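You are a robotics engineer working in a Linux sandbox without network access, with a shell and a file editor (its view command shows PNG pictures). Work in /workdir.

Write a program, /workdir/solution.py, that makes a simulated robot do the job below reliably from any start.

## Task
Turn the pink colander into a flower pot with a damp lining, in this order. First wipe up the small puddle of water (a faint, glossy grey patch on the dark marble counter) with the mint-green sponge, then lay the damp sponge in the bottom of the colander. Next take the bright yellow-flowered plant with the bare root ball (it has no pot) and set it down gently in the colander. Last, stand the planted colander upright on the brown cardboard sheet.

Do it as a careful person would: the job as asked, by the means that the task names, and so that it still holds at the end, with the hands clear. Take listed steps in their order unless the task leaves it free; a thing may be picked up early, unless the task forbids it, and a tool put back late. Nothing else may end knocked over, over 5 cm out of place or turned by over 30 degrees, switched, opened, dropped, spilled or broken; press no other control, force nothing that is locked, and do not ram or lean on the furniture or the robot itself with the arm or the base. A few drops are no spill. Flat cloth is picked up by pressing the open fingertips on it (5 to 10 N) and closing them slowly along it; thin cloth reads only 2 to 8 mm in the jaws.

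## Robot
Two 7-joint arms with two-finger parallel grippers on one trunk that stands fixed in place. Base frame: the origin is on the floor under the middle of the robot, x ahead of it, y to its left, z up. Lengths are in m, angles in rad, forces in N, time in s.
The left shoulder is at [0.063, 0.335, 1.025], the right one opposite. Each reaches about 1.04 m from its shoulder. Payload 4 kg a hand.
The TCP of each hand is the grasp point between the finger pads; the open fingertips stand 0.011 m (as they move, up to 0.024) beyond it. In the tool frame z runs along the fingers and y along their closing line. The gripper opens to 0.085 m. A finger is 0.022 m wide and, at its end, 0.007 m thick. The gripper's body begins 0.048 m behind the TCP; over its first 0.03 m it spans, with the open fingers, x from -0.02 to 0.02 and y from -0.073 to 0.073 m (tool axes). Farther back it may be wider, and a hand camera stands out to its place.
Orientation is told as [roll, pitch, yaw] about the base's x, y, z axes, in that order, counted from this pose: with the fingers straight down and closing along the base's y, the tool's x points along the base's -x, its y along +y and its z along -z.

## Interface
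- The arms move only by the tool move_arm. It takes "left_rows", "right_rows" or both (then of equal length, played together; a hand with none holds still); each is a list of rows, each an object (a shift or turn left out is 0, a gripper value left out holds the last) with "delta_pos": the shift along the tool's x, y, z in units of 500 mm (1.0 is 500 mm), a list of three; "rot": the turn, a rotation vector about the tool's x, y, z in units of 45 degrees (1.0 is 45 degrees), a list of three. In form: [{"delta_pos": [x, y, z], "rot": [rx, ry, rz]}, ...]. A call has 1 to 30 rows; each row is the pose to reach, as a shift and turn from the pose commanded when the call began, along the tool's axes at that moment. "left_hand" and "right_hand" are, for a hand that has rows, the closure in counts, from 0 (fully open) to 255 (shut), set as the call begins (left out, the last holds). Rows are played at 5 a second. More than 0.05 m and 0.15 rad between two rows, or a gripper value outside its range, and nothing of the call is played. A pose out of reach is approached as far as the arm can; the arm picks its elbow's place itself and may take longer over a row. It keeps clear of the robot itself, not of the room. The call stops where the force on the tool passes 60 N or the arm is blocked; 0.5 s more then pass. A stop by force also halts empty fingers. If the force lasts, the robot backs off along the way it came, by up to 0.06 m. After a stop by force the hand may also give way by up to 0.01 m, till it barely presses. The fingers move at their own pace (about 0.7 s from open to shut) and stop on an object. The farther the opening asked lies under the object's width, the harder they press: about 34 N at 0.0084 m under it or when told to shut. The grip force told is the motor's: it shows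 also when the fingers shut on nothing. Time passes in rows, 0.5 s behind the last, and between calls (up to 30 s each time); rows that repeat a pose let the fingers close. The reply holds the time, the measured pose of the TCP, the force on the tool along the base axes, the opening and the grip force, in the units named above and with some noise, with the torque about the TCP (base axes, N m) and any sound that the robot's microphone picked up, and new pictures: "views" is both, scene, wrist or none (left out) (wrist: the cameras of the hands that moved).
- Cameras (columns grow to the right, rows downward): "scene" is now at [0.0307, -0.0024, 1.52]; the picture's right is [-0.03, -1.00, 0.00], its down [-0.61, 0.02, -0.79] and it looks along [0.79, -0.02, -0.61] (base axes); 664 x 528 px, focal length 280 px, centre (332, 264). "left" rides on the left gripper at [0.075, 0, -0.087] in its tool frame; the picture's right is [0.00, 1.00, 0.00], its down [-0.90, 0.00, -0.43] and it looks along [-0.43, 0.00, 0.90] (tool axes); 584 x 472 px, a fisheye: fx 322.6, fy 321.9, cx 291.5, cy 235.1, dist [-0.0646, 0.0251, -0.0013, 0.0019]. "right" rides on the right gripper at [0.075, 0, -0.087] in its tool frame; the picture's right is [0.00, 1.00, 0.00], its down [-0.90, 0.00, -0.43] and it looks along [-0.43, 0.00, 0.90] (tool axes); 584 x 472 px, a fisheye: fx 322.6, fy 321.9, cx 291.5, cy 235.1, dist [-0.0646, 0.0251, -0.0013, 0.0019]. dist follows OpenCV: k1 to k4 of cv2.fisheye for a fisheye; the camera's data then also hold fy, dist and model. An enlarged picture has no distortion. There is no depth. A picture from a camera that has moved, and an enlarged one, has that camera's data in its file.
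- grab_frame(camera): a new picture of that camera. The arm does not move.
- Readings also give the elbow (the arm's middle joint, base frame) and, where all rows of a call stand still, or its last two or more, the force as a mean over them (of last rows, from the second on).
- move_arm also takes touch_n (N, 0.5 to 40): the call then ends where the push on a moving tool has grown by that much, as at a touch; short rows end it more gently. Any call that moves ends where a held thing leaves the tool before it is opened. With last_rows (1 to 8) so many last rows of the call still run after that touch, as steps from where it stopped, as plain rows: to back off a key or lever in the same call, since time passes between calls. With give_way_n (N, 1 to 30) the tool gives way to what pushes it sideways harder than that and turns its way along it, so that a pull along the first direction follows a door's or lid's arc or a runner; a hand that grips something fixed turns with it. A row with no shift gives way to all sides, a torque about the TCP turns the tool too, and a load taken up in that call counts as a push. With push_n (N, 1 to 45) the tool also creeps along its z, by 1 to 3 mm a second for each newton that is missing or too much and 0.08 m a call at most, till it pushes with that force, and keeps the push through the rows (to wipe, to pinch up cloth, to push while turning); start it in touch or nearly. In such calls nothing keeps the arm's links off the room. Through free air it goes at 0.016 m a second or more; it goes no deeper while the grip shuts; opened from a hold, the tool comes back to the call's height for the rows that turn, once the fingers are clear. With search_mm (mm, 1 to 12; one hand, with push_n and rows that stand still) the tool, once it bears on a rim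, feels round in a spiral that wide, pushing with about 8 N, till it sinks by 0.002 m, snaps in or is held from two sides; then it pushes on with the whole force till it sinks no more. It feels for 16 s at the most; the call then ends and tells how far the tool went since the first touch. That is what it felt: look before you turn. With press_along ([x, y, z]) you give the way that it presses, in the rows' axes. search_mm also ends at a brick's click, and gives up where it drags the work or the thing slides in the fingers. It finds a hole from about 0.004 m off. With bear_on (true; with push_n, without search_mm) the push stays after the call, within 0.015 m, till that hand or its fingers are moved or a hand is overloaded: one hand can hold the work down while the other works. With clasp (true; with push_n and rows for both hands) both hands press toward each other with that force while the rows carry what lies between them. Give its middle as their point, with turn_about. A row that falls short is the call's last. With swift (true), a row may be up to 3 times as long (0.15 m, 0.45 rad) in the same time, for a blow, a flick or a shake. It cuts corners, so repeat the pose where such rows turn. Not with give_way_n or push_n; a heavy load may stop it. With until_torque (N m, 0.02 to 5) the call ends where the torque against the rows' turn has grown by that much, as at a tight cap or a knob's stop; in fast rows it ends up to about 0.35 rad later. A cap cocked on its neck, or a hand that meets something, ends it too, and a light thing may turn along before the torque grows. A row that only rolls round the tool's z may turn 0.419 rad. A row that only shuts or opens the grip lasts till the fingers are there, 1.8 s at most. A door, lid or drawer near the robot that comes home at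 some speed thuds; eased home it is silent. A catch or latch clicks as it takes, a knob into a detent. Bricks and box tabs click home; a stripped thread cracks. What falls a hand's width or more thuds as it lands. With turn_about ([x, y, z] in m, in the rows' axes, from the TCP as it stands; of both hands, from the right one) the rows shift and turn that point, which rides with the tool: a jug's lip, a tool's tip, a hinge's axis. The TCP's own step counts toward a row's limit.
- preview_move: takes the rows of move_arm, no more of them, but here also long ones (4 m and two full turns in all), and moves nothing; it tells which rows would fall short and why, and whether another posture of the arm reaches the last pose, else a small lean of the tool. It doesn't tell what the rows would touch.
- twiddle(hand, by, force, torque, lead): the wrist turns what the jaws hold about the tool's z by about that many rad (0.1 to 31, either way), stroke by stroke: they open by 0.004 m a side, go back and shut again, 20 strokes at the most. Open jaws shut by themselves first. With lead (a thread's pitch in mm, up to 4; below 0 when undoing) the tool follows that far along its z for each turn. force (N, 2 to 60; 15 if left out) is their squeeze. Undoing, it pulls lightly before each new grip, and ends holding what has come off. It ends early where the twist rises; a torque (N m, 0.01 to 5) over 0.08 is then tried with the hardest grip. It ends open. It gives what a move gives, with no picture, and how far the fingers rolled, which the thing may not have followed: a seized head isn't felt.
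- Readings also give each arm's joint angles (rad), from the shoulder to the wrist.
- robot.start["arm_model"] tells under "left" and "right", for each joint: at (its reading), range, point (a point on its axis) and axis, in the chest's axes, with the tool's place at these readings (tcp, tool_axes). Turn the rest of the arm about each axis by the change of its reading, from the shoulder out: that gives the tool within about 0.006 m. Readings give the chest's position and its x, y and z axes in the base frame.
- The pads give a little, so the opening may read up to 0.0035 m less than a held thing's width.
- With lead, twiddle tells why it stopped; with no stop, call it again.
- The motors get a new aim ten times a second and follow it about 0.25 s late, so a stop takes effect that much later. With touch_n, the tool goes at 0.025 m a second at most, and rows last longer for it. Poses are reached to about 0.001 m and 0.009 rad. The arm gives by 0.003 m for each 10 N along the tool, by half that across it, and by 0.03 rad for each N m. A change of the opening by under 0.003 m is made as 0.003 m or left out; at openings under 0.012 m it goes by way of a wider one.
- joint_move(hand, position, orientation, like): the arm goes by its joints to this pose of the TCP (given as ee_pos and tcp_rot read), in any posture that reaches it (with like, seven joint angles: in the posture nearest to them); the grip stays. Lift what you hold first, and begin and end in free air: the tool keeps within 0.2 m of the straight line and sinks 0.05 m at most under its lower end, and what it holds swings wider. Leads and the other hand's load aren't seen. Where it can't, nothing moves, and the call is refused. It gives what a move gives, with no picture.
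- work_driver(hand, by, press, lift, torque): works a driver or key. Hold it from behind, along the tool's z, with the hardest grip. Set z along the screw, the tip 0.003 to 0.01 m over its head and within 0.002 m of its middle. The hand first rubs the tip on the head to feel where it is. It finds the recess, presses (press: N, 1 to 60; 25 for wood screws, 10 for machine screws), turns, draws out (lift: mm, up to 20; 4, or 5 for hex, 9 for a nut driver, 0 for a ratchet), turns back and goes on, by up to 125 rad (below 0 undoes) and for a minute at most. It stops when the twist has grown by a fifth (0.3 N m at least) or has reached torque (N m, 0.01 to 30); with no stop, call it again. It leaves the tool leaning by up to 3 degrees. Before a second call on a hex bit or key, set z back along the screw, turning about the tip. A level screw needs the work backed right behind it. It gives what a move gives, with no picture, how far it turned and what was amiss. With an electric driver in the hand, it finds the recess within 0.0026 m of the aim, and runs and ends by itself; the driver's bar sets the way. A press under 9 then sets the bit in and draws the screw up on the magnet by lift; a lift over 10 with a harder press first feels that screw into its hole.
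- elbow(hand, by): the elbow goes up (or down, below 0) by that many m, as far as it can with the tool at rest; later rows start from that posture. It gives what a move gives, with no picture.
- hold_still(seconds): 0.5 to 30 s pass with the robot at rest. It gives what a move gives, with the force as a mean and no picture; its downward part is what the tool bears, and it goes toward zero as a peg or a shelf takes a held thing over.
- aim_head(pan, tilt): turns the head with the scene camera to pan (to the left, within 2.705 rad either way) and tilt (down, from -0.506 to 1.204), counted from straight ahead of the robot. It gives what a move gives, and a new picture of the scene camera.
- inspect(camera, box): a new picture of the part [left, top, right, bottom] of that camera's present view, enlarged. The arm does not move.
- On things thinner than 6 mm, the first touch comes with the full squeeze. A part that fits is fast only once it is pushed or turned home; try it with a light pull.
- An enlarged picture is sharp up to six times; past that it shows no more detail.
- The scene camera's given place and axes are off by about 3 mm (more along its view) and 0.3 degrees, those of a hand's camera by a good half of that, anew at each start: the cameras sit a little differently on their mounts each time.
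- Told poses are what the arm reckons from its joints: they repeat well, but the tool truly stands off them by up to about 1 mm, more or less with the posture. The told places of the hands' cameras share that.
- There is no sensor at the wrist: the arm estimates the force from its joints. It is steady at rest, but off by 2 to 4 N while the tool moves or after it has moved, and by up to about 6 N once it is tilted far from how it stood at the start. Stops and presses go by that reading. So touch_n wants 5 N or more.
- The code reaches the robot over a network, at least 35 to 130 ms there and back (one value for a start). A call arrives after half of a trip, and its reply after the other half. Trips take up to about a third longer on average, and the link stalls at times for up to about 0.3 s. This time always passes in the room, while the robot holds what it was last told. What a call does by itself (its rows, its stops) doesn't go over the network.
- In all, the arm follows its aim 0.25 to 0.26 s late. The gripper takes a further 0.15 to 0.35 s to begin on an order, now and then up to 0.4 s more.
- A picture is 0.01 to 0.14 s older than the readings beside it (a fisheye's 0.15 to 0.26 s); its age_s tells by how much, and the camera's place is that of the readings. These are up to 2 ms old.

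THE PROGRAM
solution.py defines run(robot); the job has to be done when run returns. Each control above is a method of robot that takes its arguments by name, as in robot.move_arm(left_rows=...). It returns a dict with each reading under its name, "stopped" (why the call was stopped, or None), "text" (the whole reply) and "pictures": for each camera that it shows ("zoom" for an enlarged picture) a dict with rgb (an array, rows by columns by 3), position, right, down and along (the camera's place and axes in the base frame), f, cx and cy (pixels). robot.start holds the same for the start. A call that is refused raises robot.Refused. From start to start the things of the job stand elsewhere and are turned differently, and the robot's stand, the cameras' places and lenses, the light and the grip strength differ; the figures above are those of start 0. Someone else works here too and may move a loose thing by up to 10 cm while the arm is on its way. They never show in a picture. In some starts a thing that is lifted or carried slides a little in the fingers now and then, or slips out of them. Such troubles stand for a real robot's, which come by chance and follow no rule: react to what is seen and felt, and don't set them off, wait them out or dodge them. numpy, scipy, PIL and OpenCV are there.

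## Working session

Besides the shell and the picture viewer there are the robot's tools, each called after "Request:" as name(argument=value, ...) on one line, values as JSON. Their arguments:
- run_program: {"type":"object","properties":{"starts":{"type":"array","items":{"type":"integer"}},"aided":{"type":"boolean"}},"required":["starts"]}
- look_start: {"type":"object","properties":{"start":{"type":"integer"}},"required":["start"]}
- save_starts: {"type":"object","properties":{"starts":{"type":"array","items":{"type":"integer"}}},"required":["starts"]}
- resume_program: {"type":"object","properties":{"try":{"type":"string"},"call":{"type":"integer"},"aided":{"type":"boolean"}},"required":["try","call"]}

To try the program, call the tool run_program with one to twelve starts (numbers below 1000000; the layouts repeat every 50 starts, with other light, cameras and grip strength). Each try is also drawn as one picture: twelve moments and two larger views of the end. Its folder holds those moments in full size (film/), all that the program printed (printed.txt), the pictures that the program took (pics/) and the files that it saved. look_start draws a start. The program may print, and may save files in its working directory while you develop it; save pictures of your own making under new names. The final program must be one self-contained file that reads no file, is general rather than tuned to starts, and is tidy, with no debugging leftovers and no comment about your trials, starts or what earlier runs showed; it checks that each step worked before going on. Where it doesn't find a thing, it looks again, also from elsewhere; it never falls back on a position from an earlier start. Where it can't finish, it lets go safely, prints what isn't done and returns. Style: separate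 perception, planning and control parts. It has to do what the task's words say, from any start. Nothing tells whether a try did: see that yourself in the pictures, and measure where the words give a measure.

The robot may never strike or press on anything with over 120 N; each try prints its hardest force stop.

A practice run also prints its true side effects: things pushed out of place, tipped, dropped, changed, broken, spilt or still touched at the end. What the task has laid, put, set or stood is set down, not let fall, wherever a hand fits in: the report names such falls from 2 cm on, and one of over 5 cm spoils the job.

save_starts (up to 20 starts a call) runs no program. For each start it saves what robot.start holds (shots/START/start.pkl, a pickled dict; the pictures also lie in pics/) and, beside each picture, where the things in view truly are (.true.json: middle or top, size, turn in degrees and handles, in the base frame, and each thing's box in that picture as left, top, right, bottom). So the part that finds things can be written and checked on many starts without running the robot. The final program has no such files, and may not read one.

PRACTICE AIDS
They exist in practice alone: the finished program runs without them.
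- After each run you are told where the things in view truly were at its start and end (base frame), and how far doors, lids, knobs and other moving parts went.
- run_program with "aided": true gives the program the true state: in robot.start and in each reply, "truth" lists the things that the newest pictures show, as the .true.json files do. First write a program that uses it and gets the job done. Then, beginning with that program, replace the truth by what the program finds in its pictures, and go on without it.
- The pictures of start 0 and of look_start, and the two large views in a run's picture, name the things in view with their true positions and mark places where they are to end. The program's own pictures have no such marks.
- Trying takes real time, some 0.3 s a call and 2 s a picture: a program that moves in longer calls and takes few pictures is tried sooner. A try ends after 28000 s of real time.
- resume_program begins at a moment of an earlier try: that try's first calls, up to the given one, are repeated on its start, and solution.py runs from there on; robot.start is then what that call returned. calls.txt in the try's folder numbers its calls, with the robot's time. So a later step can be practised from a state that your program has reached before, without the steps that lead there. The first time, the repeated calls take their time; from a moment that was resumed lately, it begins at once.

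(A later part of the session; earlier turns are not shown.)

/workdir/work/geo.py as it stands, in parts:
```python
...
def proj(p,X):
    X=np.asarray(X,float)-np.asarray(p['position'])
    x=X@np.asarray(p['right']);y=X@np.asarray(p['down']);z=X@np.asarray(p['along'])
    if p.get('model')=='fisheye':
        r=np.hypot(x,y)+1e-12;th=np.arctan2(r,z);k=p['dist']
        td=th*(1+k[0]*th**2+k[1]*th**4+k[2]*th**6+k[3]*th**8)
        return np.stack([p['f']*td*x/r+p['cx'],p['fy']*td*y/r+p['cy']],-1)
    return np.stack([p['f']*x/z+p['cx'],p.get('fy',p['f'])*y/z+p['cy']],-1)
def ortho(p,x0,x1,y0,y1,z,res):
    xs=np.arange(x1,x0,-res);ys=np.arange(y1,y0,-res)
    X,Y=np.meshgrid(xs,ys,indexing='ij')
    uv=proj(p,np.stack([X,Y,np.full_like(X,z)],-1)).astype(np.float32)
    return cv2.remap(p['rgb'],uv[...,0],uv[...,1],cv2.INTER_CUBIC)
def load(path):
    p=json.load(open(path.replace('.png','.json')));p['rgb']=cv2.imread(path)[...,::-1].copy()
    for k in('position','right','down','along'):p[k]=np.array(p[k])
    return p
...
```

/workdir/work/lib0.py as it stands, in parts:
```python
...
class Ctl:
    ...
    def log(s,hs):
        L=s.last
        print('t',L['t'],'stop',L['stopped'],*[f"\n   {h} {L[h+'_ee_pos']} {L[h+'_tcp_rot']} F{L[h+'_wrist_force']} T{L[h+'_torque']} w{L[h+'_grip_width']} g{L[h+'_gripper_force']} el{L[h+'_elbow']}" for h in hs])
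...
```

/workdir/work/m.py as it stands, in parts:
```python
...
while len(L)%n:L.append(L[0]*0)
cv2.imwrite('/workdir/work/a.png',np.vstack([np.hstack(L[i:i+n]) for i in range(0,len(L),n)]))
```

Request:
run_program(starts=[0,1,2,3,4,5,6,7,8,9,11,12], aided=true)

```text
start 0: the program ran to its end; ended at 15 s after 8 calls; force stops 0; side effects: none; picture: runs/019_start0/film.png
truly, at the start (base frame, m): mint sponge middle [0.55, -0.42, 0.922]; colander middle [0.539, -0.148, 0.976], turned -82.0 degrees; yellow kalanchoe middle [0.723, 0.355, 1.023], turned -126.0 degrees; spray card top [0.908, 0.007, 0.913], turned 177.0 degrees
truly, at the end (base frame, m): mint sponge middle [0.55, -0.42, 0.922]; colander middle [0.539, -0.148, 0.976], turned -82.0 degrees; yellow kalanchoe middle [0.723, 0.355, 1.023], turned -126.0 degrees; spray card top [0.908, 0.007, 0.913], turned 177.0 degrees; leopard print shoe middle [0.56, -0.71, 0.931], turned 65.0 degrees; flower stencil middle [0.75, -0.635, 0.91], its own corners [[0.825, -0.711, 0.91], [0.843, -0.582, 0.91], [0.675, -0.559, 0.91], [0.657, -0.688, 0.911]], 100% lying open; cream kalanchoe middle [0.551, 0.648, 1.032], turned 90.0 degrees; orange mini rose middle [0.553, 0.768, 1.043], turned 90.0 degrees; nursery pot middle [0.564, 0.646, 0.958], turned 90.0 degrees
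t 7.6 stop None 
   left [0.2209, 0.67, 1.2404] [0.005, 0.0, -2.011] F[0.2, 1.5, 2.5] T[-0.33, -0.35, -0.06] w0.0852 g0.0 el[0.1573, 0.3859, 1.4299] 
   right [0.2197, -0.6702, 1.2394] [-0.003, 0.0, 2.009] F[0.0, 1.0, -1.5] T[-0.06, 0.03, -0.03] w0.0852 g0.1 el[0.2101, -0.3872, 1.4141]
[-0.45, 0.257, 1.037, 1.033, -0.244, 1.965, 0.244] [-0.293, 0.375, 1.47, 1.042, -0.422, 2.025, 0.429]
t 12.2 stop None 
   right [0.5296, -0.4196, 1.1216] [0.007, 0.0, 2.532] F[0.4, 0.7, -1.1] T[-0.32, 0.01, 0.0] w0.0852 g0.0 el[0.2888, -0.2279, 1.3629]
t 14.5 stop None 
   right [0.5197, -0.4209, 1.1418] [-0.007, 0.791, 3.138] F[3.1, -0.4, 0.3] T[0.19, 0.44, 0.05] w0.0852 g0.0 el[0.0629, -0.2288, 1.4339]

start 1: the program ran to its end; ended at 16 s after 8 calls; force stops 0; side effects: none; picture: runs/019_start1/film.png
truly, at the start (base frame, m): mint sponge middle [0.55, -0.37, 0.922]; colander middle [0.555, -0.087, 0.976], turned -172.0 degrees; yellow kalanchoe middle [0.505, 0.403, 1.023], turned -51.0 degrees; spray card top [0.921, 0.084, 0.913], turned -86.0 degrees
truly, at the end (base frame, m): mint sponge middle [0.55, -0.37, 0.922]; colander middle [0.555, -0.087, 0.976], turned -172.0 degrees; yellow kalanchoe middle [0.505, 0.403, 1.023], turned -51.0 degrees; spray card top [0.921, 0.084, 0.913], turned -86.0 degrees; leopard print shoe middle [0.56, -0.66, 0.931], turned 65.0 degrees; flower stencil middle [0.75, -0.585, 0.91], its own corners [[0.825, -0.661, 0.91], [0.843, -0.532, 0.91], [0.675, -0.509, 0.91], [0.657, -0.638, 0.911]], 100% lying open; cream kalanchoe middle [0.551, 0.698, 1.032], turned 90.0 degrees; nursery pot middle [0.564, 0.696, 0.958], turned 90.0 degrees
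t 7.4 stop None 
   left [0.22, 0.6707, 1.24] [0.0, 0.0, -2.009] F[0.0, 0.9, -0.9] T[-0.14, 0.02, 0.06] w0.0851 g0.0 el[0.1681, 0.3859, 1.428] 
   right [0.2201, -0.6705, 1.2402] [0.002, 0.003, 2.009] F[0.2, 1.8, 1.8] T[-0.19, 0.09, -0.04] w0.0851 g0.2 el[0.1519, -0.386, 1.4319]
[-0.401, 0.278, 1.134, 1.035, -0.274, 1.974, 0.279] [-0.466, 0.246, 0.993, 1.037, -0.222, 1.957, 0.229]
t 12.7 stop None 
   right [0.5297, -0.3709, 1.1231] [0.002, 0.002, 2.529] F[-0.2, -1.9, 2.2] T[0.15, -0.01, -0.05] w0.0851 g0.0 el[0.2299, -0.2771, 1.4061]
t 15.7 stop None 
   right [0.5195, -0.3698, 1.1412] [-0.002, 0.786, -3.141] F[-0.7, -2.1, 1.3] T[0.23, 0.01, 0.16] w0.0851 g0.0 el[-0.0038, -0.375, 1.438]

start 2: the program ran to its end; ended at 15 s after 8 calls; force stops 0; side effects: none; picture: runs/019_start2/film.png
truly, at the start (base frame, m): mint sponge middle [0.5, -0.37, 0.922]; colander middle [0.442, -0.058, 0.976], turned -89.0 degrees; yellow kalanchoe middle [0.506, 0.363, 1.023], turned 27.0 degrees; spray card top [0.848, 0.17, 0.913], turned 84.0 degrees
truly, at the end (base frame, m): mint sponge middle [0.5, -0.37, 0.922]; colander middle [0.442, -0.058, 0.976], turned -89.0 degrees; yellow kalanchoe middle [0.506, 0.363, 1.023], turned 27.0 degrees; spray card top [0.848, 0.17, 0.913], turned 84.0 degrees; leopard print shoe middle [0.51, -0.66, 0.931], turned 65.0 degrees; cream kalanchoe middle [0.501, 0.698, 1.032], turned 90.0 degrees; flower stencil middle [0.7, -0.585, 0.91], its own corners [[0.775, -0.661, 0.91], [0.793, -0.532, 0.91], [0.625, -0.509, 0.91], [0.607, -0.637, 0.911]], 100% lying open; nursery pot middle [0.514, 0.696, 0.958], turned 90.0 degrees; orange mini rose middle [0.503, 0.818, 1.043], turned 90.0 degrees; nursery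 pot middle [0.514, 0.585, 0.958], turned 90.0 degrees; nursery pot middle [0.514, 0.807, 0.958], turned 90.0 degrees
t 7.4 stop None 
   left [0.2191, 0.6703, 1.2397] [-0.006, 0.0, -2.005] F[0.4, 1.0, 2.0] T[-0.05, 0.08, 0.09] w0.0853 g0.0 el[0.155, 0.3861, 1.4311] 
   right [0.2187, -0.6702, 1.2407] [0.007, -0.003, 2.009] F[-0.2, -0.9, -0.1] T[0.36, 0.04, 0.2] w0.0853 g0.1 el[0.155, -0.3871, 1.4309]
[-0.457, 0.251, 1.012, 1.037, -0.223, 1.96, 0.232] [-0.468, 0.253, 1.0, 1.028, -0.222, 1.967, 0.234]
t 12.4 stop None 
   right [0.4797, -0.3704, 1.1226] [-0.002, 0.006, 2.534] F[0.6, 1.8, -0.3] T[-0.02, 0.18, 0.1] w0.0853 g0.1 el[0.173, -0.292, 1.4281]
t 15.4 stop None 
   right [0.4699, -0.3692, 1.1419] [-0.004, 0.784, 3.136] F[0.9, -2.2, -0.8] T[0.27, -0.04, 0.31] w0.0853 g0.0 el[-0.055, -0.4008, 1.423]

start 3: the program ran to its end; ended at 16 s after 8 calls; force stops 0; side effects: none; picture: runs/019_start3/film.png
truly, at the start (base frame, m): mint sponge middle [0.5, -0.32, 0.922]; colander middle [0.469, -0.054, 0.976], turned -88.0 degrees; yellow kalanchoe middle [0.429, 0.388, 1.023], turned -101.0 degrees; spray card top [0.825, 0.074, 0.913], turned 9.0 degrees
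truly, at the end (base frame, m): mint sponge middle [0.5, -0.32, 0.922]; colander middle [0.469, -0.054, 0.976], turned -88.0 degrees; yellow kalanchoe middle [0.429, 0.388, 1.023], turned -101.0 degrees; spray card top [0.825, 0.074, 0.913], turned 9.0 degrees; leopard print shoe middle [0.51, -0.61, 0.931], turned 65.0 degrees; flower stencil middle [0.7, -0.535, 0.91], its own corners [[0.775, -0.611, 0.91], [0.793, -0.482, 0.91], [0.625, -0.459, 0.91], [0.607, -0.588, 0.911]], 100% lying open; cream kalanchoe middle [0.501, 0.748, 1.032], turned 90.0 degrees; nursery pot middle [0.514, 0.635, 0.958], turned 90.0 degrees; nursery pot middle [0.514, 0.746, 0.958], turned 90.0 degrees; lid middle [0.46, -0.75, 1.087], turned 90.0 degrees; orange mini rose middle [0.503, 0.868, 1.043], turned 90.0 degrees
t 7.4 stop None 
   left [0.2195, 0.6701, 1.2391] [-0.002, 0.002, -2.005] F[0.3, 0.6, -1.8] T[0.02, 0.08, 0.17] w0.0852 g0.1 el[0.1349, 0.389, 1.435] 
   right [0.2194, -0.67, 1.24] [-0.002, -0.002, 2.009] F[1.3, 2.5, 1.2] T[-0.4, 0.17, 0.14] w0.0852 g0.0 el[0.153, -0.3869, 1.431]
[-0.586, 0.216, 0.789, 1.037, -0.164, 1.943, 0.168] [-0.473, 0.25, 0.995, 1.033, -0.227, 1.963, 0.232]
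t 13.0 stop None 
   right [0.4786, -0.3207, 1.1227] [0.002, -0.002, 2.531] F[0.0, 0.9, -1.5] T[-0.16, -0.02, 0.14] w0.0852 g0.1 el[0.168, -0.2789, 1.4279]
t 15.9 stop None 
   right [0.4702, -0.3191, 1.1406] [0.003, 0.787, -3.137] F[0.1, 3.9, -0.3] T[-0.54, -0.03, -0.44] w0.0852 g0.0 el[-0.0431, -0.41, 1.4251]

start 4: the program ran to its end; ended at 14 s after 8 calls; force stops 0; side effects: none; picture: runs/019_start4/film.png
truly, at the start (base frame, m): mint sponge middle [0.55, -0.37, 0.922]; colander middle [0.507, 0.029, 0.976], turned -81.0 degrees; yellow kalanchoe middle [0.482, 0.351, 1.023], turned -26.0 degrees; spray card top [0.89, 0.2, 0.913], turned 173.0 degrees
truly, at the end (base frame, m): mint sponge middle [0.55, -0.37, 0.922]; colander middle [0.507, 0.029, 0.976], turned -81.0 degrees; yellow kalanchoe middle [0.482, 0.351, 1.023], turned -26.0 degrees; spray card top [0.89, 0.2, 0.913], turned 173.0 degrees; leopard print shoe middle [0.56, -0.66, 0.931], turned 65.0 degrees; flower stencil middle [0.75, -0.585, 0.91], its own corners [[0.825, -0.661, 0.91], [0.843, -0.532, 0.91], [0.675, -0.509, 0.91], [0.657, -0.637, 0.911]], 100% lying open; cream kalanchoe middle [0.551, 0.698, 1.032], turned 90.0 degrees; nursery pot middle [0.564, 0.696, 0.958], turned 90.0 degrees
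t 7.4 stop None 
   left [0.2199, 0.6707, 1.2401] [0.002, 0.0, -2.004] F[-1.5, -1.4, -2.3] T[0.54, -0.35, 0.05] w0.0851 g0.0 el[0.159, 0.3861, 1.43] 
   right [0.2183, -0.6701, 1.2409] [0.0, 0.002, 2.005] F[2.8, -1.4, -1.0] T[0.17, 0.35, -0.04] w0.0851 g0.1 el[0.1549, -0.3857, 1.4309]
[-0.442, 0.262, 1.056, 1.033, -0.248, 1.967, 0.246] [-0.454, 0.251, 1.025, 1.035, -0.232, 1.962, 0.237]
t 12.1 stop None 
   right [0.5295, -0.3686, 1.1214] [0.004, 0.003, 2.531] F[2.5, -2.0, -0.8] T[0.16, 0.34, 0.06] w0.0851 g0.0 el[0.2323, -0.2681, 1.4039]
t 14.3 stop None 
   right [0.5196, -0.3704, 1.1424] [-0.009, 0.785, 3.142] F[2.4, -3.0, -2.3] T[0.3, -0.04, 0.47] w0.0851 g0.1 el[-0.0039, -0.3809, 1.4381]

start 5: the program ran to its end; ended at 14 s after 8 calls; force stops 0; side effects: none; picture: runs/019_start5/film.png
truly, at the start (base frame, m): mint sponge middle [0.55, -0.42, 0.922]; colander middle [0.557, -0.184, 0.976], turned -3.0 degrees; yellow kalanchoe middle [0.595, 0.334, 1.023], turned 147.0 degrees; spray card top [0.87, -0.038, 0.913], turned 90.0 degrees
truly, at the end (base frame, m): mint sponge middle [0.55, -0.42, 0.922]; colander middle [0.557, -0.184, 0.976], turned -3.0 degrees; yellow kalanchoe middle [0.595, 0.334, 1.023], turned 147.0 degrees; spray card top [0.87, -0.038, 0.913], turned 90.0 degrees; leopard print shoe middle [0.56, -0.71, 0.931], turned 65.0 degrees; flower stencil middle [0.75, -0.635, 0.91], its own corners [[0.825, -0.711, 0.91], [0.843, -0.582, 0.91], [0.675, -0.559, 0.91], [0.657, -0.688, 0.911]], 100% lying open; cream kalanchoe middle [0.551, 0.648, 1.032], turned 90.0 degrees; lid middle [0.51, -0.85, 1.087], turned 90.0 degrees; orange mini rose middle [0.553, 0.768, 1.043], turned 90.0 degrees; nursery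 pot middle [0.564, 0.646, 0.958], turned 90.0 degrees
t 7.4 stop None 
   left [0.219, 0.6708, 1.24] [-0.002, 0.005, -2.005] F[1.0, 0.1, -1.3] T[0.06, 0.05, -0.07] w0.0852 g0.2 el[0.1591, 0.3841, 1.4298] 
   right [0.2192, -0.6705, 1.2402] [0.003, 0.0, 2.009] F[-1.3, 0.4, 0.2] T[-0.05, -0.13, 0.09] w0.0852 g0.2 el[0.1862, -0.3852, 1.4229]
[-0.428, 0.257, 1.068, 1.04, -0.244, 1.96, 0.25] [-0.337, 0.316, 1.292, 1.037, -0.33, 1.991, 0.342]
t 11.7 stop None 
   right [0.5297, -0.4194, 1.1237] [0.0, 0.003, 2.531] F[-0.4, 0.7, 0.4] T[-0.16, 0.07, 0.06] w0.0852 g0.2 el[0.268, -0.2518, 1.382]
t 13.8 stop None 
   right [0.5204, -0.4203, 1.1423] [-0.004, 0.787, 3.14] F[1.6, 0.6, -0.3] T[-0.06, 0.08, -0.05] w0.0852 g0.1 el[-0.005, -0.4131, 1.432]

start 6: the program ran to its end; ended at 15 s after 8 calls; force stops 0; side effects: none; picture: runs/019_start6/film.png
truly, at the start (base frame, m): mint sponge middle [0.55, -0.37, 0.922]; colander middle [0.534, -0.009, 0.976], turned 72.0 degrees; yellow kalanchoe middle [0.491, 0.309, 1.023], turned 142.0 degrees; spray card top [0.887, 0.015, 0.913], turned 94.0 degrees
truly, at the end (base frame, m): mint sponge middle [0.55, -0.37, 0.922]; colander middle [0.534, -0.009, 0.976], turned 72.0 degrees; yellow kalanchoe middle [0.491, 0.309, 1.023], turned 142.0 degrees; spray card top [0.887, 0.015, 0.913], turned 94.0 degrees; leopard print shoe middle [0.56, -0.66, 0.931], turned 65.0 degrees; flower stencil middle [0.75, -0.585, 0.91], its own corners [[0.825, -0.661, 0.91], [0.843, -0.532, 0.91], [0.675, -0.509, 0.91], [0.657, -0.638, 0.911]], 100% lying open; cream kalanchoe middle [0.551, 0.698, 1.032], turned 90.0 degrees; lid middle [0.51, -0.8, 1.087], turned 90.0 degrees; nursery pot middle [0.564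, 0.696, 0.958], turned 90.0 degrees
t 7.8 stop None 
   left [0.2193, 0.6702, 1.24] [-0.006, 0.003, -2.0] F[2.8, -1.2, 1.1] T[0.1, 0.35, 0.16] w0.0851 g0.0 el[0.1511, 0.3852, 1.432] 
   right [0.2198, -0.6698, 1.2397] [-0.004, 0.002, 2.011] F[0.6, 0.6, -0.7] T[-0.17, 0.06, -0.06] w0.0851 g0.1 el[0.1529, -0.386, 1.4321]
[-0.471, 0.241, 0.977, 1.038, -0.211, 1.953, 0.213] [-0.463, 0.246, 1.004, 1.038, -0.229, 1.958, 0.234]
t 12.5 stop None 
   right [0.5293, -0.3703, 1.1206] [0.004, 0.0, 2.531] F[-0.2, -1.2, -0.3] T[0.09, 0.0, 0.04] w0.0851 g0.0 el[0.231, -0.276, 1.406]
t 14.7 stop None 
   right [0.5209, -0.3702, 1.1424] [-0.002, 0.789, -3.14] F[1.2, -0.5, -3.2] T[0.05, -0.24, 0.04] w0.0851 g0.1 el[-0.0029, -0.3751, 1.4378]

start 7: the program ran to its end; ended at 14 s after 8 calls; force stops 0; side effects: none; picture: runs/019_start7/film.png
truly, at the start (base frame, m): mint sponge middle [0.5, -0.42, 0.922]; colander middle [0.466, -0.1, 0.976], turned 79.0 degrees; yellow kalanchoe middle [0.419, 0.289, 1.023], turned 53.0 degrees; spray card top [0.851, 0.051, 0.913], turned 75.0 degrees
truly, at the end (base frame, m): mint sponge middle [0.5, -0.42, 0.922]; colander middle [0.466, -0.1, 0.976], turned 79.0 degrees; yellow kalanchoe middle [0.419, 0.289, 1.023], turned 53.0 degrees; spray card top [0.851, 0.051, 0.913], turned 75.0 degrees; leopard print shoe middle [0.51, -0.71, 0.931], turned 65.0 degrees; cream kalanchoe middle [0.501, 0.648, 1.032], turned 90.0 degrees; flower stencil middle [0.7, -0.635, 0.91], its own corners [[0.775, -0.711, 0.91], [0.793, -0.582, 0.91], [0.625, -0.559, 0.91], [0.607, -0.688, 0.911]], 100% lying open; orange mini rose middle [0.503, 0.768, 1.043], turned 90.0 degrees; nursery pot middle [0.514, 0.646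, 0.958], turned 90.0 degrees; nursery pot middle [0.514, 0.757, 0.958], turned 90.0 degrees; nursery pot middle [0.514, 0.535, 0.958], turned 90.0 degrees; lid middle [0.46, -0.85, 1.087], turned 90.0 degrees
t 7.3 stop None 
   left [0.2196, 0.6704, 1.2401] [-0.003, 0.0, -2.007] F[1.2, -2.9, -1.3] T[0.37, 0.05, -0.06] w0.0851 g0.0 el[0.1471, 0.387, 1.4329] 
   right [0.2198, -0.6706, 1.2394] [0.005, -0.005, 2.009] F[-1.4, 0.2, 0.2] T[-0.25, -0.2, -0.2] w0.0851 g0.0 el[0.1581, -0.388, 1.4299]
[-0.508, 0.237, 0.923, 1.033, -0.201, 1.955, 0.208] [-0.457, 0.258, 1.021, 1.031, -0.232, 1.967, 0.241]
t 11.6 stop None 
   right [0.4802, -0.4194, 1.1218] [0.007, 0.007, 2.527] F[-0.9, 0.5, 0.2] T[-0.23, -0.2, 0.05] w0.0851 g0.1 el[0.19, -0.294, 1.4242]
t 13.8 stop None 
   right [0.4704, -0.4203, 1.1425] [-0.009, 0.787, 3.141] F[-1.1, 0.7, -1.5] T[-0.13, -0.3, -0.11] w0.0851 g0.0 el[-0.0548, -0.392, 1.425]

start 8: the program ran to its end; ended at 15 s after 8 calls; force stops 0; side effects: none; picture: runs/019_start8/film.png
truly, at the start (base frame, m): mint sponge middle [0.5, -0.37, 0.922]; colander middle [0.469, -0.07, 0.976], turned -109.0 degrees; yellow kalanchoe middle [0.634, 0.395, 1.023], turned 108.0 degrees; spray card top [0.86, 0.098, 0.913], turned -178.0 degrees
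truly, at the end (base frame, m): mint sponge middle [0.5, -0.37, 0.922]; colander middle [0.469, -0.07, 0.976], turned -109.0 degrees; yellow kalanchoe middle [0.634, 0.395, 1.023], turned 108.0 degrees; spray card top [0.86, 0.098, 0.913], turned -178.0 degrees; leopard print shoe middle [0.51, -0.66, 0.931], turned 65.0 degrees; cream kalanchoe middle [0.501, 0.698, 1.032], turned 90.0 degrees; flower stencil middle [0.7, -0.585, 0.91], its own corners [[0.775, -0.661, 0.91], [0.793, -0.532, 0.91], [0.625, -0.509, 0.91], [0.607, -0.637, 0.911]], 100% lying open; nursery pot middle [0.514, 0.696, 0.958], turned 90.0 degrees; orange mini rose middle [0.503, 0.818, 1.043], turned 90.0 degrees; nursery pot middle [0.514, 0.585, 0.958], turned 90.0 degrees; nursery pot middle [0.514, 0.807, 0.958], turned 90.0 degrees
t 7.4 stop None 
   left [0.2197, 0.6703, 1.2404] [-0.004, 0.0, -2.011] F[1.1, -0.2, 0.0] T[-0.07, 0.16, 0.08] w0.0851 g0.1 el[0.161, 0.3852, 1.4301] 
   right [0.2197, -0.6709, 1.2395] [0.005, 0.0, 2.009] F[-0.1, -0.4, 1.2] T[-0.22, -0.15, 0.16] w0.0851 g0.0 el[0.1551, -0.3861, 1.431]
[-0.426, 0.262, 1.073, 1.035, -0.246, 1.965, 0.257] [-0.457, 0.251, 1.012, 1.035, -0.225, 1.96, 0.236]
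t 12.8 stop None 
   right [0.48, -0.3708, 1.1227] [0.003, 0.002, 2.527] F[-0.3, 1.2, 0.8] T[-0.35, -0.28, 0.14] w0.0851 g0.1 el[0.177, -0.2861, 1.427]
t 15.1 stop None 
   right [0.4693, -0.3697, 1.1419] [-0.005, 0.789, -3.138] F[-0.6, 3.5, 1.4] T[-0.37, 0.03, -0.27] w0.0851 g0.0 el[-0.056, -0.408, 1.422]

start 9: the program ran to its end; ended at 14 s after 8 calls; force stops 0; side effects: none; picture: runs/019_start9/film.png
truly, at the start (base frame, m): mint sponge middle [0.5, -0.37, 0.922]; colander middle [0.479, -0.059, 0.976], turned -6.0 degrees; yellow kalanchoe middle [0.571, 0.353, 1.023], turned -32.0 degrees; spray card top [0.851, 0.155, 0.913], turned -101.0 degrees
truly, at the end (base frame, m): mint sponge middle [0.5, -0.37, 0.922]; colander middle [0.479, -0.059, 0.976], turned -6.0 degrees; yellow kalanchoe middle [0.571, 0.353, 1.023], turned -32.0 degrees; spray card top [0.851, 0.155, 0.913], turned -101.0 degrees; leopard print shoe middle [0.51, -0.66, 0.931], turned 65.0 degrees; cream kalanchoe middle [0.501, 0.698, 1.032], turned 90.0 degrees; flower stencil middle [0.7, -0.585, 0.91], its own corners [[0.775, -0.661, 0.91], [0.793, -0.532, 0.91], [0.625, -0.509, 0.91], [0.607, -0.638, 0.911]], 100% lying open; nursery pot middle [0.514, 0.696, 0.958], turned 90.0 degrees; orange mini rose middle [0.503, 0.818, 1.043], turned 90.0 degrees; nursery pot middle [0.514, 0.585, 0.958], turned 90.0 degrees; nursery pot middle [0.514, 0.807, 0.958], turned 90.0 degrees
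t 7.3 stop None 
   left [0.2202, 0.6704, 1.2398] [-0.002, 0.0, -2.009] F[-0.8, -1.7, -0.2] T[0.38, -0.22, -0.01] w0.0853 g0.0 el[0.1511, 0.3869, 1.4322] 
   right [0.2198, -0.6706, 1.24] [0.002, -0.003, 2.007] F[1.2, -0.1, 0.8] T[-0.02, 0.18, 0.26] w0.0853 g0.0 el[0.155, -0.3871, 1.4311]
[-0.48, 0.244, 0.97, 1.035, -0.215, 1.958, 0.222] [-0.468, 0.253, 1.004, 1.031, -0.229, 1.965, 0.234]
t 11.7 stop None 
   right [0.4784, -0.3688, 1.1215] [0.002, 0.007, 2.536] F[0.1, 0.7, 0.9] T[-0.07, -0.01, 0.09] w0.0853 g0.1 el[0.1729, -0.2879, 1.4281]
t 14.0 stop None 
   right [0.4707, -0.3701, 1.142] [0.004, 0.785, -3.137] F[2.5, 1.5, -0.8] T[0.08, 0.21, -0.14] w0.0853 g0.0 el[-0.0549, -0.4009, 1.423]

start 11: the program ran to its end; ended at 14 s after 8 calls; force stops 0; side effects: none; picture: runs/019_start11/film.png
truly, at the start (base frame, m): mint sponge middle [0.45, -0.32, 0.922]; colander middle [0.419, 0.065, 0.976], turned 91.0 degrees; yellow kalanchoe middle [0.414, 0.423, 1.023], turned 68.0 degrees; spray card top [0.808, 0.089, 0.913], turned 1.0 degrees
truly, at the end (base frame, m): mint sponge middle [0.45, -0.32, 0.922]; colander middle [0.419, 0.065, 0.976], turned 91.0 degrees; yellow kalanchoe middle [0.414, 0.423, 1.023], turned 68.0 degrees; spray card top [0.808, 0.089, 0.913], turned 1.0 degrees; cream kalanchoe middle [0.451, 0.748, 1.032], turned 90.0 degrees; leopard print shoe middle [0.46, -0.61, 0.931], turned 65.0 degrees; nursery pot middle [0.464, 0.635, 0.958], turned 90.0 degrees; nursery pot middle [0.464, 0.746, 0.958], turned 90.0 degrees; flower stencil middle [0.65, -0.535, 0.91], its own corners [[0.725, -0.611, 0.91], [0.743, -0.482, 0.91], [0.575, -0.459, 0.91], [0.557, -0.588, 0.911]], 100% lying open; orange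 mini rose middle [0.453, 0.868, 1.043], turned 90.0 degrees; nursery pot middle [0.464, 0.857, 0.958], turned 90.0 degrees; flower box middle [0.525, 0.746, 0.979], turned 90.0 degrees
t 7.5 stop None 
   left [0.22, 0.6709, 1.2403] [0.0, 0.0, -2.009] F[0.8, 0.4, 0.8] T[0.22, -0.1, 0.01] w0.0851 g0.0 el[0.1631, 0.3861, 1.4291] 
   right [0.219, -0.6704, 1.2403] [0.003, -0.004, 2.007] F[-1.8, -1.8, -1.6] T[0.07, -0.12, -0.22] w0.0851 g0.0 el[0.154, -0.3869, 1.4311]
[-0.428, 0.269, 1.086, 1.031, -0.258, 1.97, 0.262] [-0.473, 0.251, 0.995, 1.03, -0.223, 1.965, 0.232]
t 12.0 stop None 
   right [0.4296, -0.3208, 1.1198] [0.004, 0.003, 2.534] F[-1.1, -2.6, -0.8] T[0.23, -0.24, -0.29] w0.0851 g0.2 el[0.115, -0.3069, 1.4409]
t 14.2 stop None 
   right [0.42, -0.3198, 1.1417] [-0.004, 0.79, 3.138] F[-1.6, -0.4, -1.3] T[0.02, -0.47, -0.44] w0.0851 g0.1 el[-0.09, -0.4338, 1.4039]

start 12: the program ran to its end; ended at 14 s after 8 calls; force stops 0; side effects: none; picture: runs/019_start12/film.png
truly, at the start (base frame, m): mint sponge middle [0.45, -0.37, 0.922]; colander middle [0.428, 0.026, 0.976], turned 77.0 degrees; yellow kalanchoe middle [0.507, 0.42, 1.023], turned -108.0 degrees; spray card top [0.805, 0.102, 0.913], turned 91.0 degrees
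truly, at the end (base frame, m): mint sponge middle [0.45, -0.37, 0.922]; colander middle [0.428, 0.026, 0.976], turned 77.0 degrees; yellow kalanchoe middle [0.507, 0.42, 1.023], turned -108.0 degrees; spray card top [0.805, 0.102, 0.913], turned 91.0 degrees; cream kalanchoe middle [0.451, 0.698, 1.032], turned 90.0 degrees; leopard print shoe middle [0.46, -0.66, 0.931], turned 65.0 degrees; nursery pot middle [0.464, 0.696, 0.958], turned 90.0 degrees; orange mini rose middle [0.453, 0.818, 1.043], turned 90.0 degrees; nursery pot middle [0.464, 0.585, 0.958], turned 90.0 degrees; flower stencil middle [0.65, -0.585, 0.91], its own corners [[0.725, -0.661, 0.91], [0.743, -0.532, 0.91], [0.575, -0.509, 0.91], [0.557, -0.637, 0.911]], 100% lying open; nursery pot middle [0.464, 0.807, 0.958], turned 90.0 degrees; flower box middle [0.525, 0.696, 0.979], turned 90.0 degrees
t 7.6 stop None 
   left [0.22, 0.6703, 1.24] [-0.002, -0.003, -2.004] F[0.5, -0.9, -1.8] T[0.08, 0.16, -0.01] w0.0853 g0.0 el[0.1592, 0.387, 1.43] 
   right [0.2202, -0.6711, 1.2395] [0.001, -0.001, 2.009] F[0.3, 1.1, -0.3] T[-0.2, -0.02, 0.22] w0.0853 g0.0 el[0.1548, -0.387, 1.4311]
[-0.449, 0.26, 1.04, 1.03, -0.241, 1.969, 0.241] [-0.464, 0.253, 1.007, 1.033, -0.23, 1.962, 0.236]
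t 12.0 stop None 
   right [0.4299, -0.3692, 1.123] [0.0, 0.003, 2.531] F[-0.5, 0.9, -0.1] T[-0.12, -0.04, 0.01] w0.0853 g0.0 el[0.1201, -0.311, 1.441]
t 14.3 stop None 
   right [0.4207, -0.3708, 1.1414] [-0.002, 0.787, 3.136] F[-0.6, -0.9, -0.9] T[-0.06, -0.32, 0.2] w0.0853 g0.1 el[-0.105, -0.426, 1.4]
```

```bash
cd /workdir && ls runs/019_start0 runs/019_start0/pics && cat > work/data.py <<'E'
import glob,json,os,sys,numpy as np,cv2
sys.path.insert(0,'/workdir/work')
from geo import load
def pics(d,tag=None,cam=None):
    f=[x for x in glob.glob(d+'/**/piclog.json',recursive=True)]
    if not f: return []
    L=json.load(open(f[0]));out=[];F=sorted(glob.glob(d+'/pics/*.json'));F=[x for x in F if '.true' not in x]
    J=[json.load(open(x)) for x in F];used=set()
    for e in L[::-1]:
        for i in range(len(F)-1,-1,-1):
            if i not in used and F[i].endswith('_'+e['cam']+'.json') and abs(J[i]['f']-e['f'])<.2 and np.allclose(J[i]['position'],e['pos'],atol=2e-4):
                used.add(i);e['file']=F[i][:-5]+'.png';break
    for e in L:
        if 'file' in e and (tag is None or e['tag']==tag or (tag.endswith('*') and e['tag'].startswith(tag[:-1]))) and (cam is None or e['cam']==cam):
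            p=load(e['file']);p.update(truth=e['truth'],tag=e['tag'],state=e['state'],file=e['file'],run=os.path.basename(d),cam=e['cam']);out.append(p)
    return out
def allpics(pat,tag=None,cam=None):
    out=[]
    for q in pat.split(','):
        for d in sorted(glob.glob(f'/workdir/runs/{q}*')): out+=pics(d,tag,cam)
    return out
def sheet(ims,n,w,names=None,path='/workdir/work/a.png'):
    L=[]
    h=int(w*ims[0].shape[0]/ims[0].shape[1])
    for i,im in enumerate(ims):
        im=np.ascontiguousarray(im)
        if im.ndim==2: im=np.dstack([im]*3)
        im=cv2.resize(im[...,::-1].astype(np.uint8),(w,h),interpolation=cv2.INTER_AREA)
        if names: cv2.putText(im,str(names[i]),(4,14),0,.45,(0,0,255),1)
        L.append(im)
    while len(L)%n:L.append(L[0]*0)
    cv2.imwrite(path,np.vstack([np.hstack(L[i:i+n]) for i in range(0,len(L),n)]))
E
cat > work/a.py <<'E'
from data import *
P=allpics('019','z4');sheet([p['rgb'] for p in P],4,440,[p['run'] for p in P])
P=allpics('019','survey');sheet([p['rgb'] for p in P],4,440,[p['run'] for p in P],'/workdir/work/b.png')
E
cd work && python a.py
```

```text
runs/019_start0:
calls.txt
film
film.png
piclog.json
pics
printed.txt
solution.py

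runs/019_start0/pics:
000_left.json
000_left.png
000_right.json
000_right.png
000_scene.json
000_scene.png
004_scene.json
004_scene.png
005_zoom.json
005_zoom.png
006_zoom.json
006_zoom.png
007_zoom.json
007_zoom.png
008_right.json
008_right.png
009_right.json
009_right.png
```

View /workdir/work/a.png

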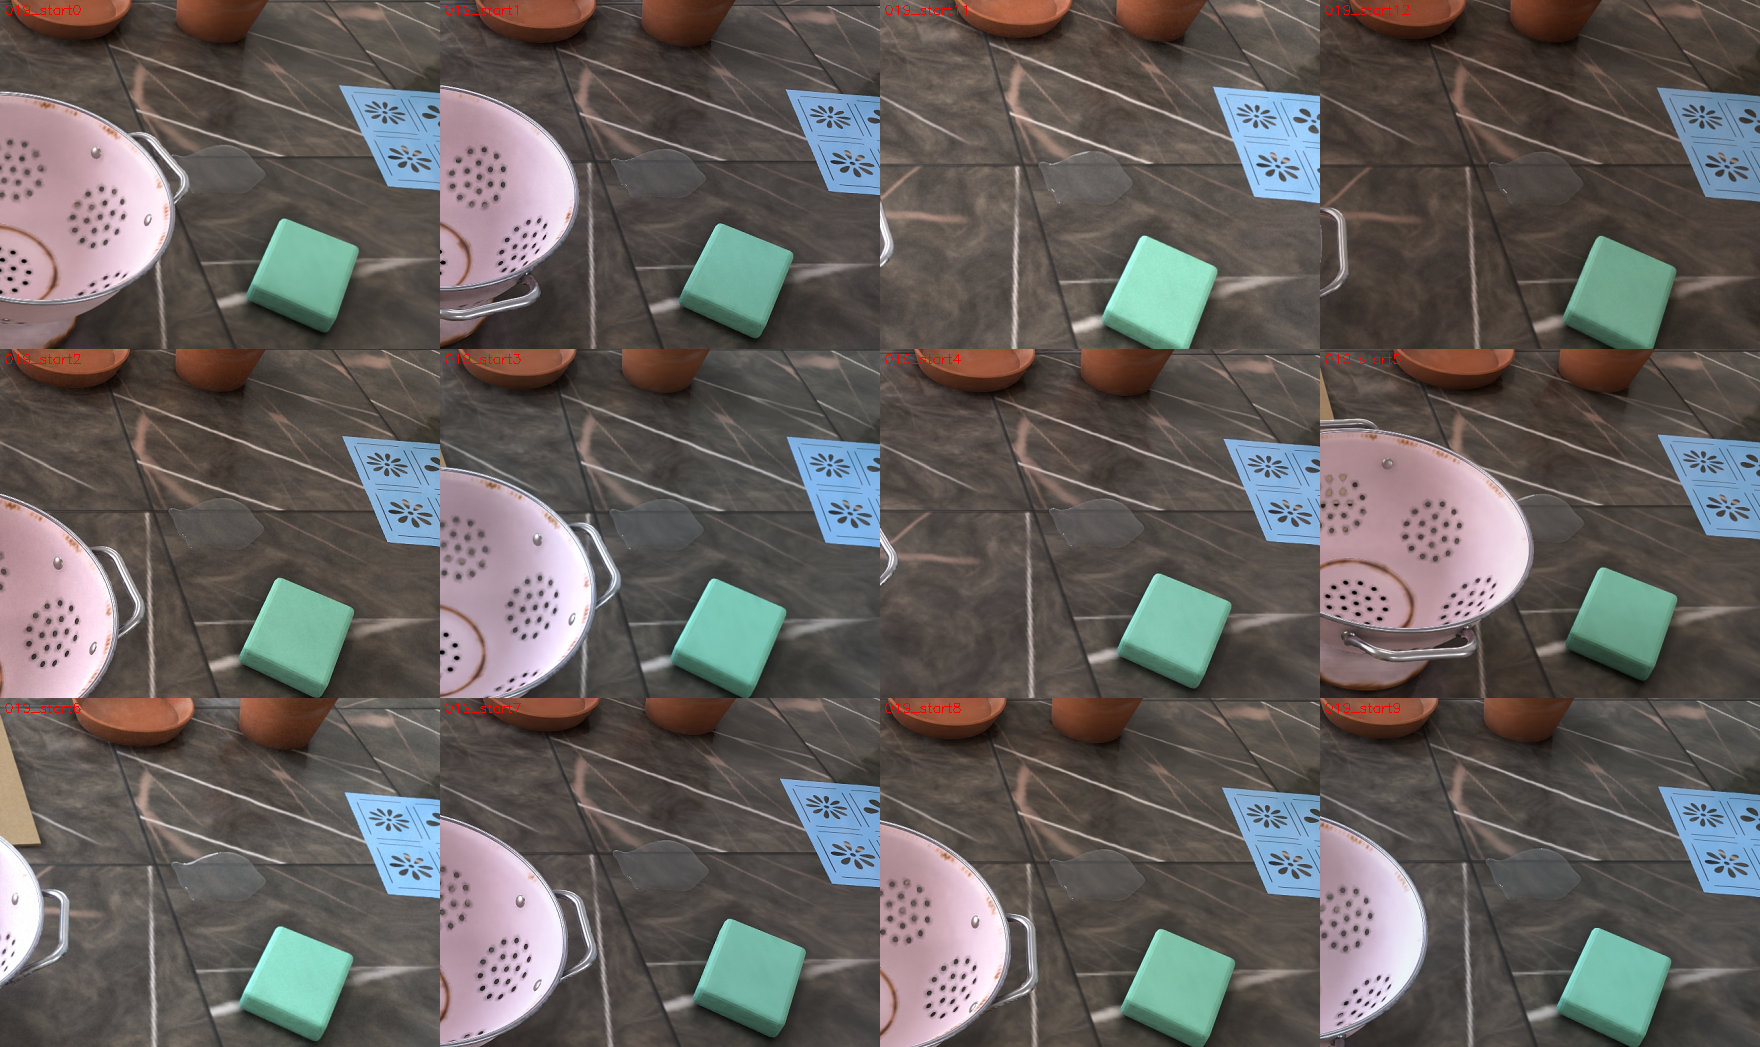

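View /workdir/work/b.png

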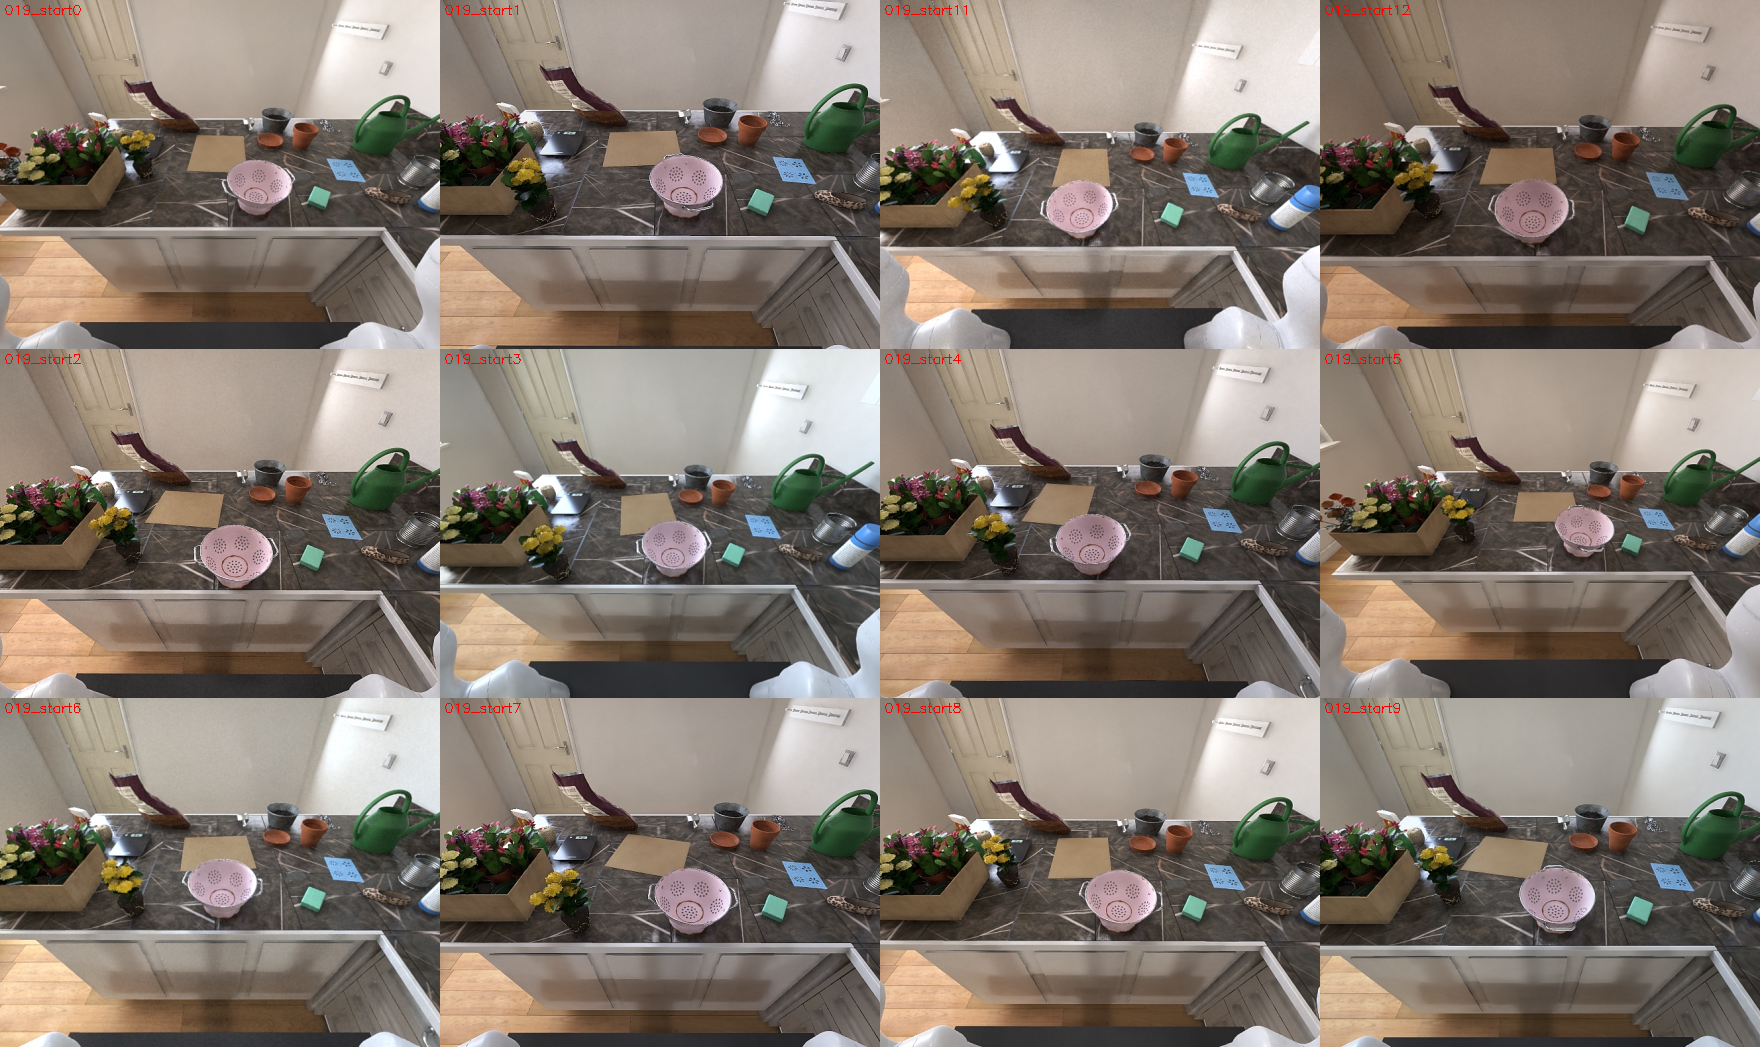

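```bash
cd /workdir/work && cat > a.py <<'E'
from data import *
from geo import *
ims=[];nm=[]
for tag in ('survey','z2','wr','wr2'):
  for p in allpics('019',tag)[:12:3]:
    q=dict(p);q['rgb']=cv2.GaussianBlur(p['rgb'].astype(np.float32),(0,0),1.0)
    o=ortho(q,.3,1.0,-.8,.1,.91,.002)+4
    c=cv2.GaussianBlur(np.log(np.maximum(o[...,0],1)/np.maximum(o[...,2],1)),(0,0),1.5)
    m=np.median(c[(o.sum(2)>30)&(o.sum(2)<350)])
    ims.append(np.clip(128+(c-m)*700,0,255));nm.append(p['run']+' %.2f'%m)
sheet(ims,4,440,nm)
E
python a.py
```

```text
(no output)
```

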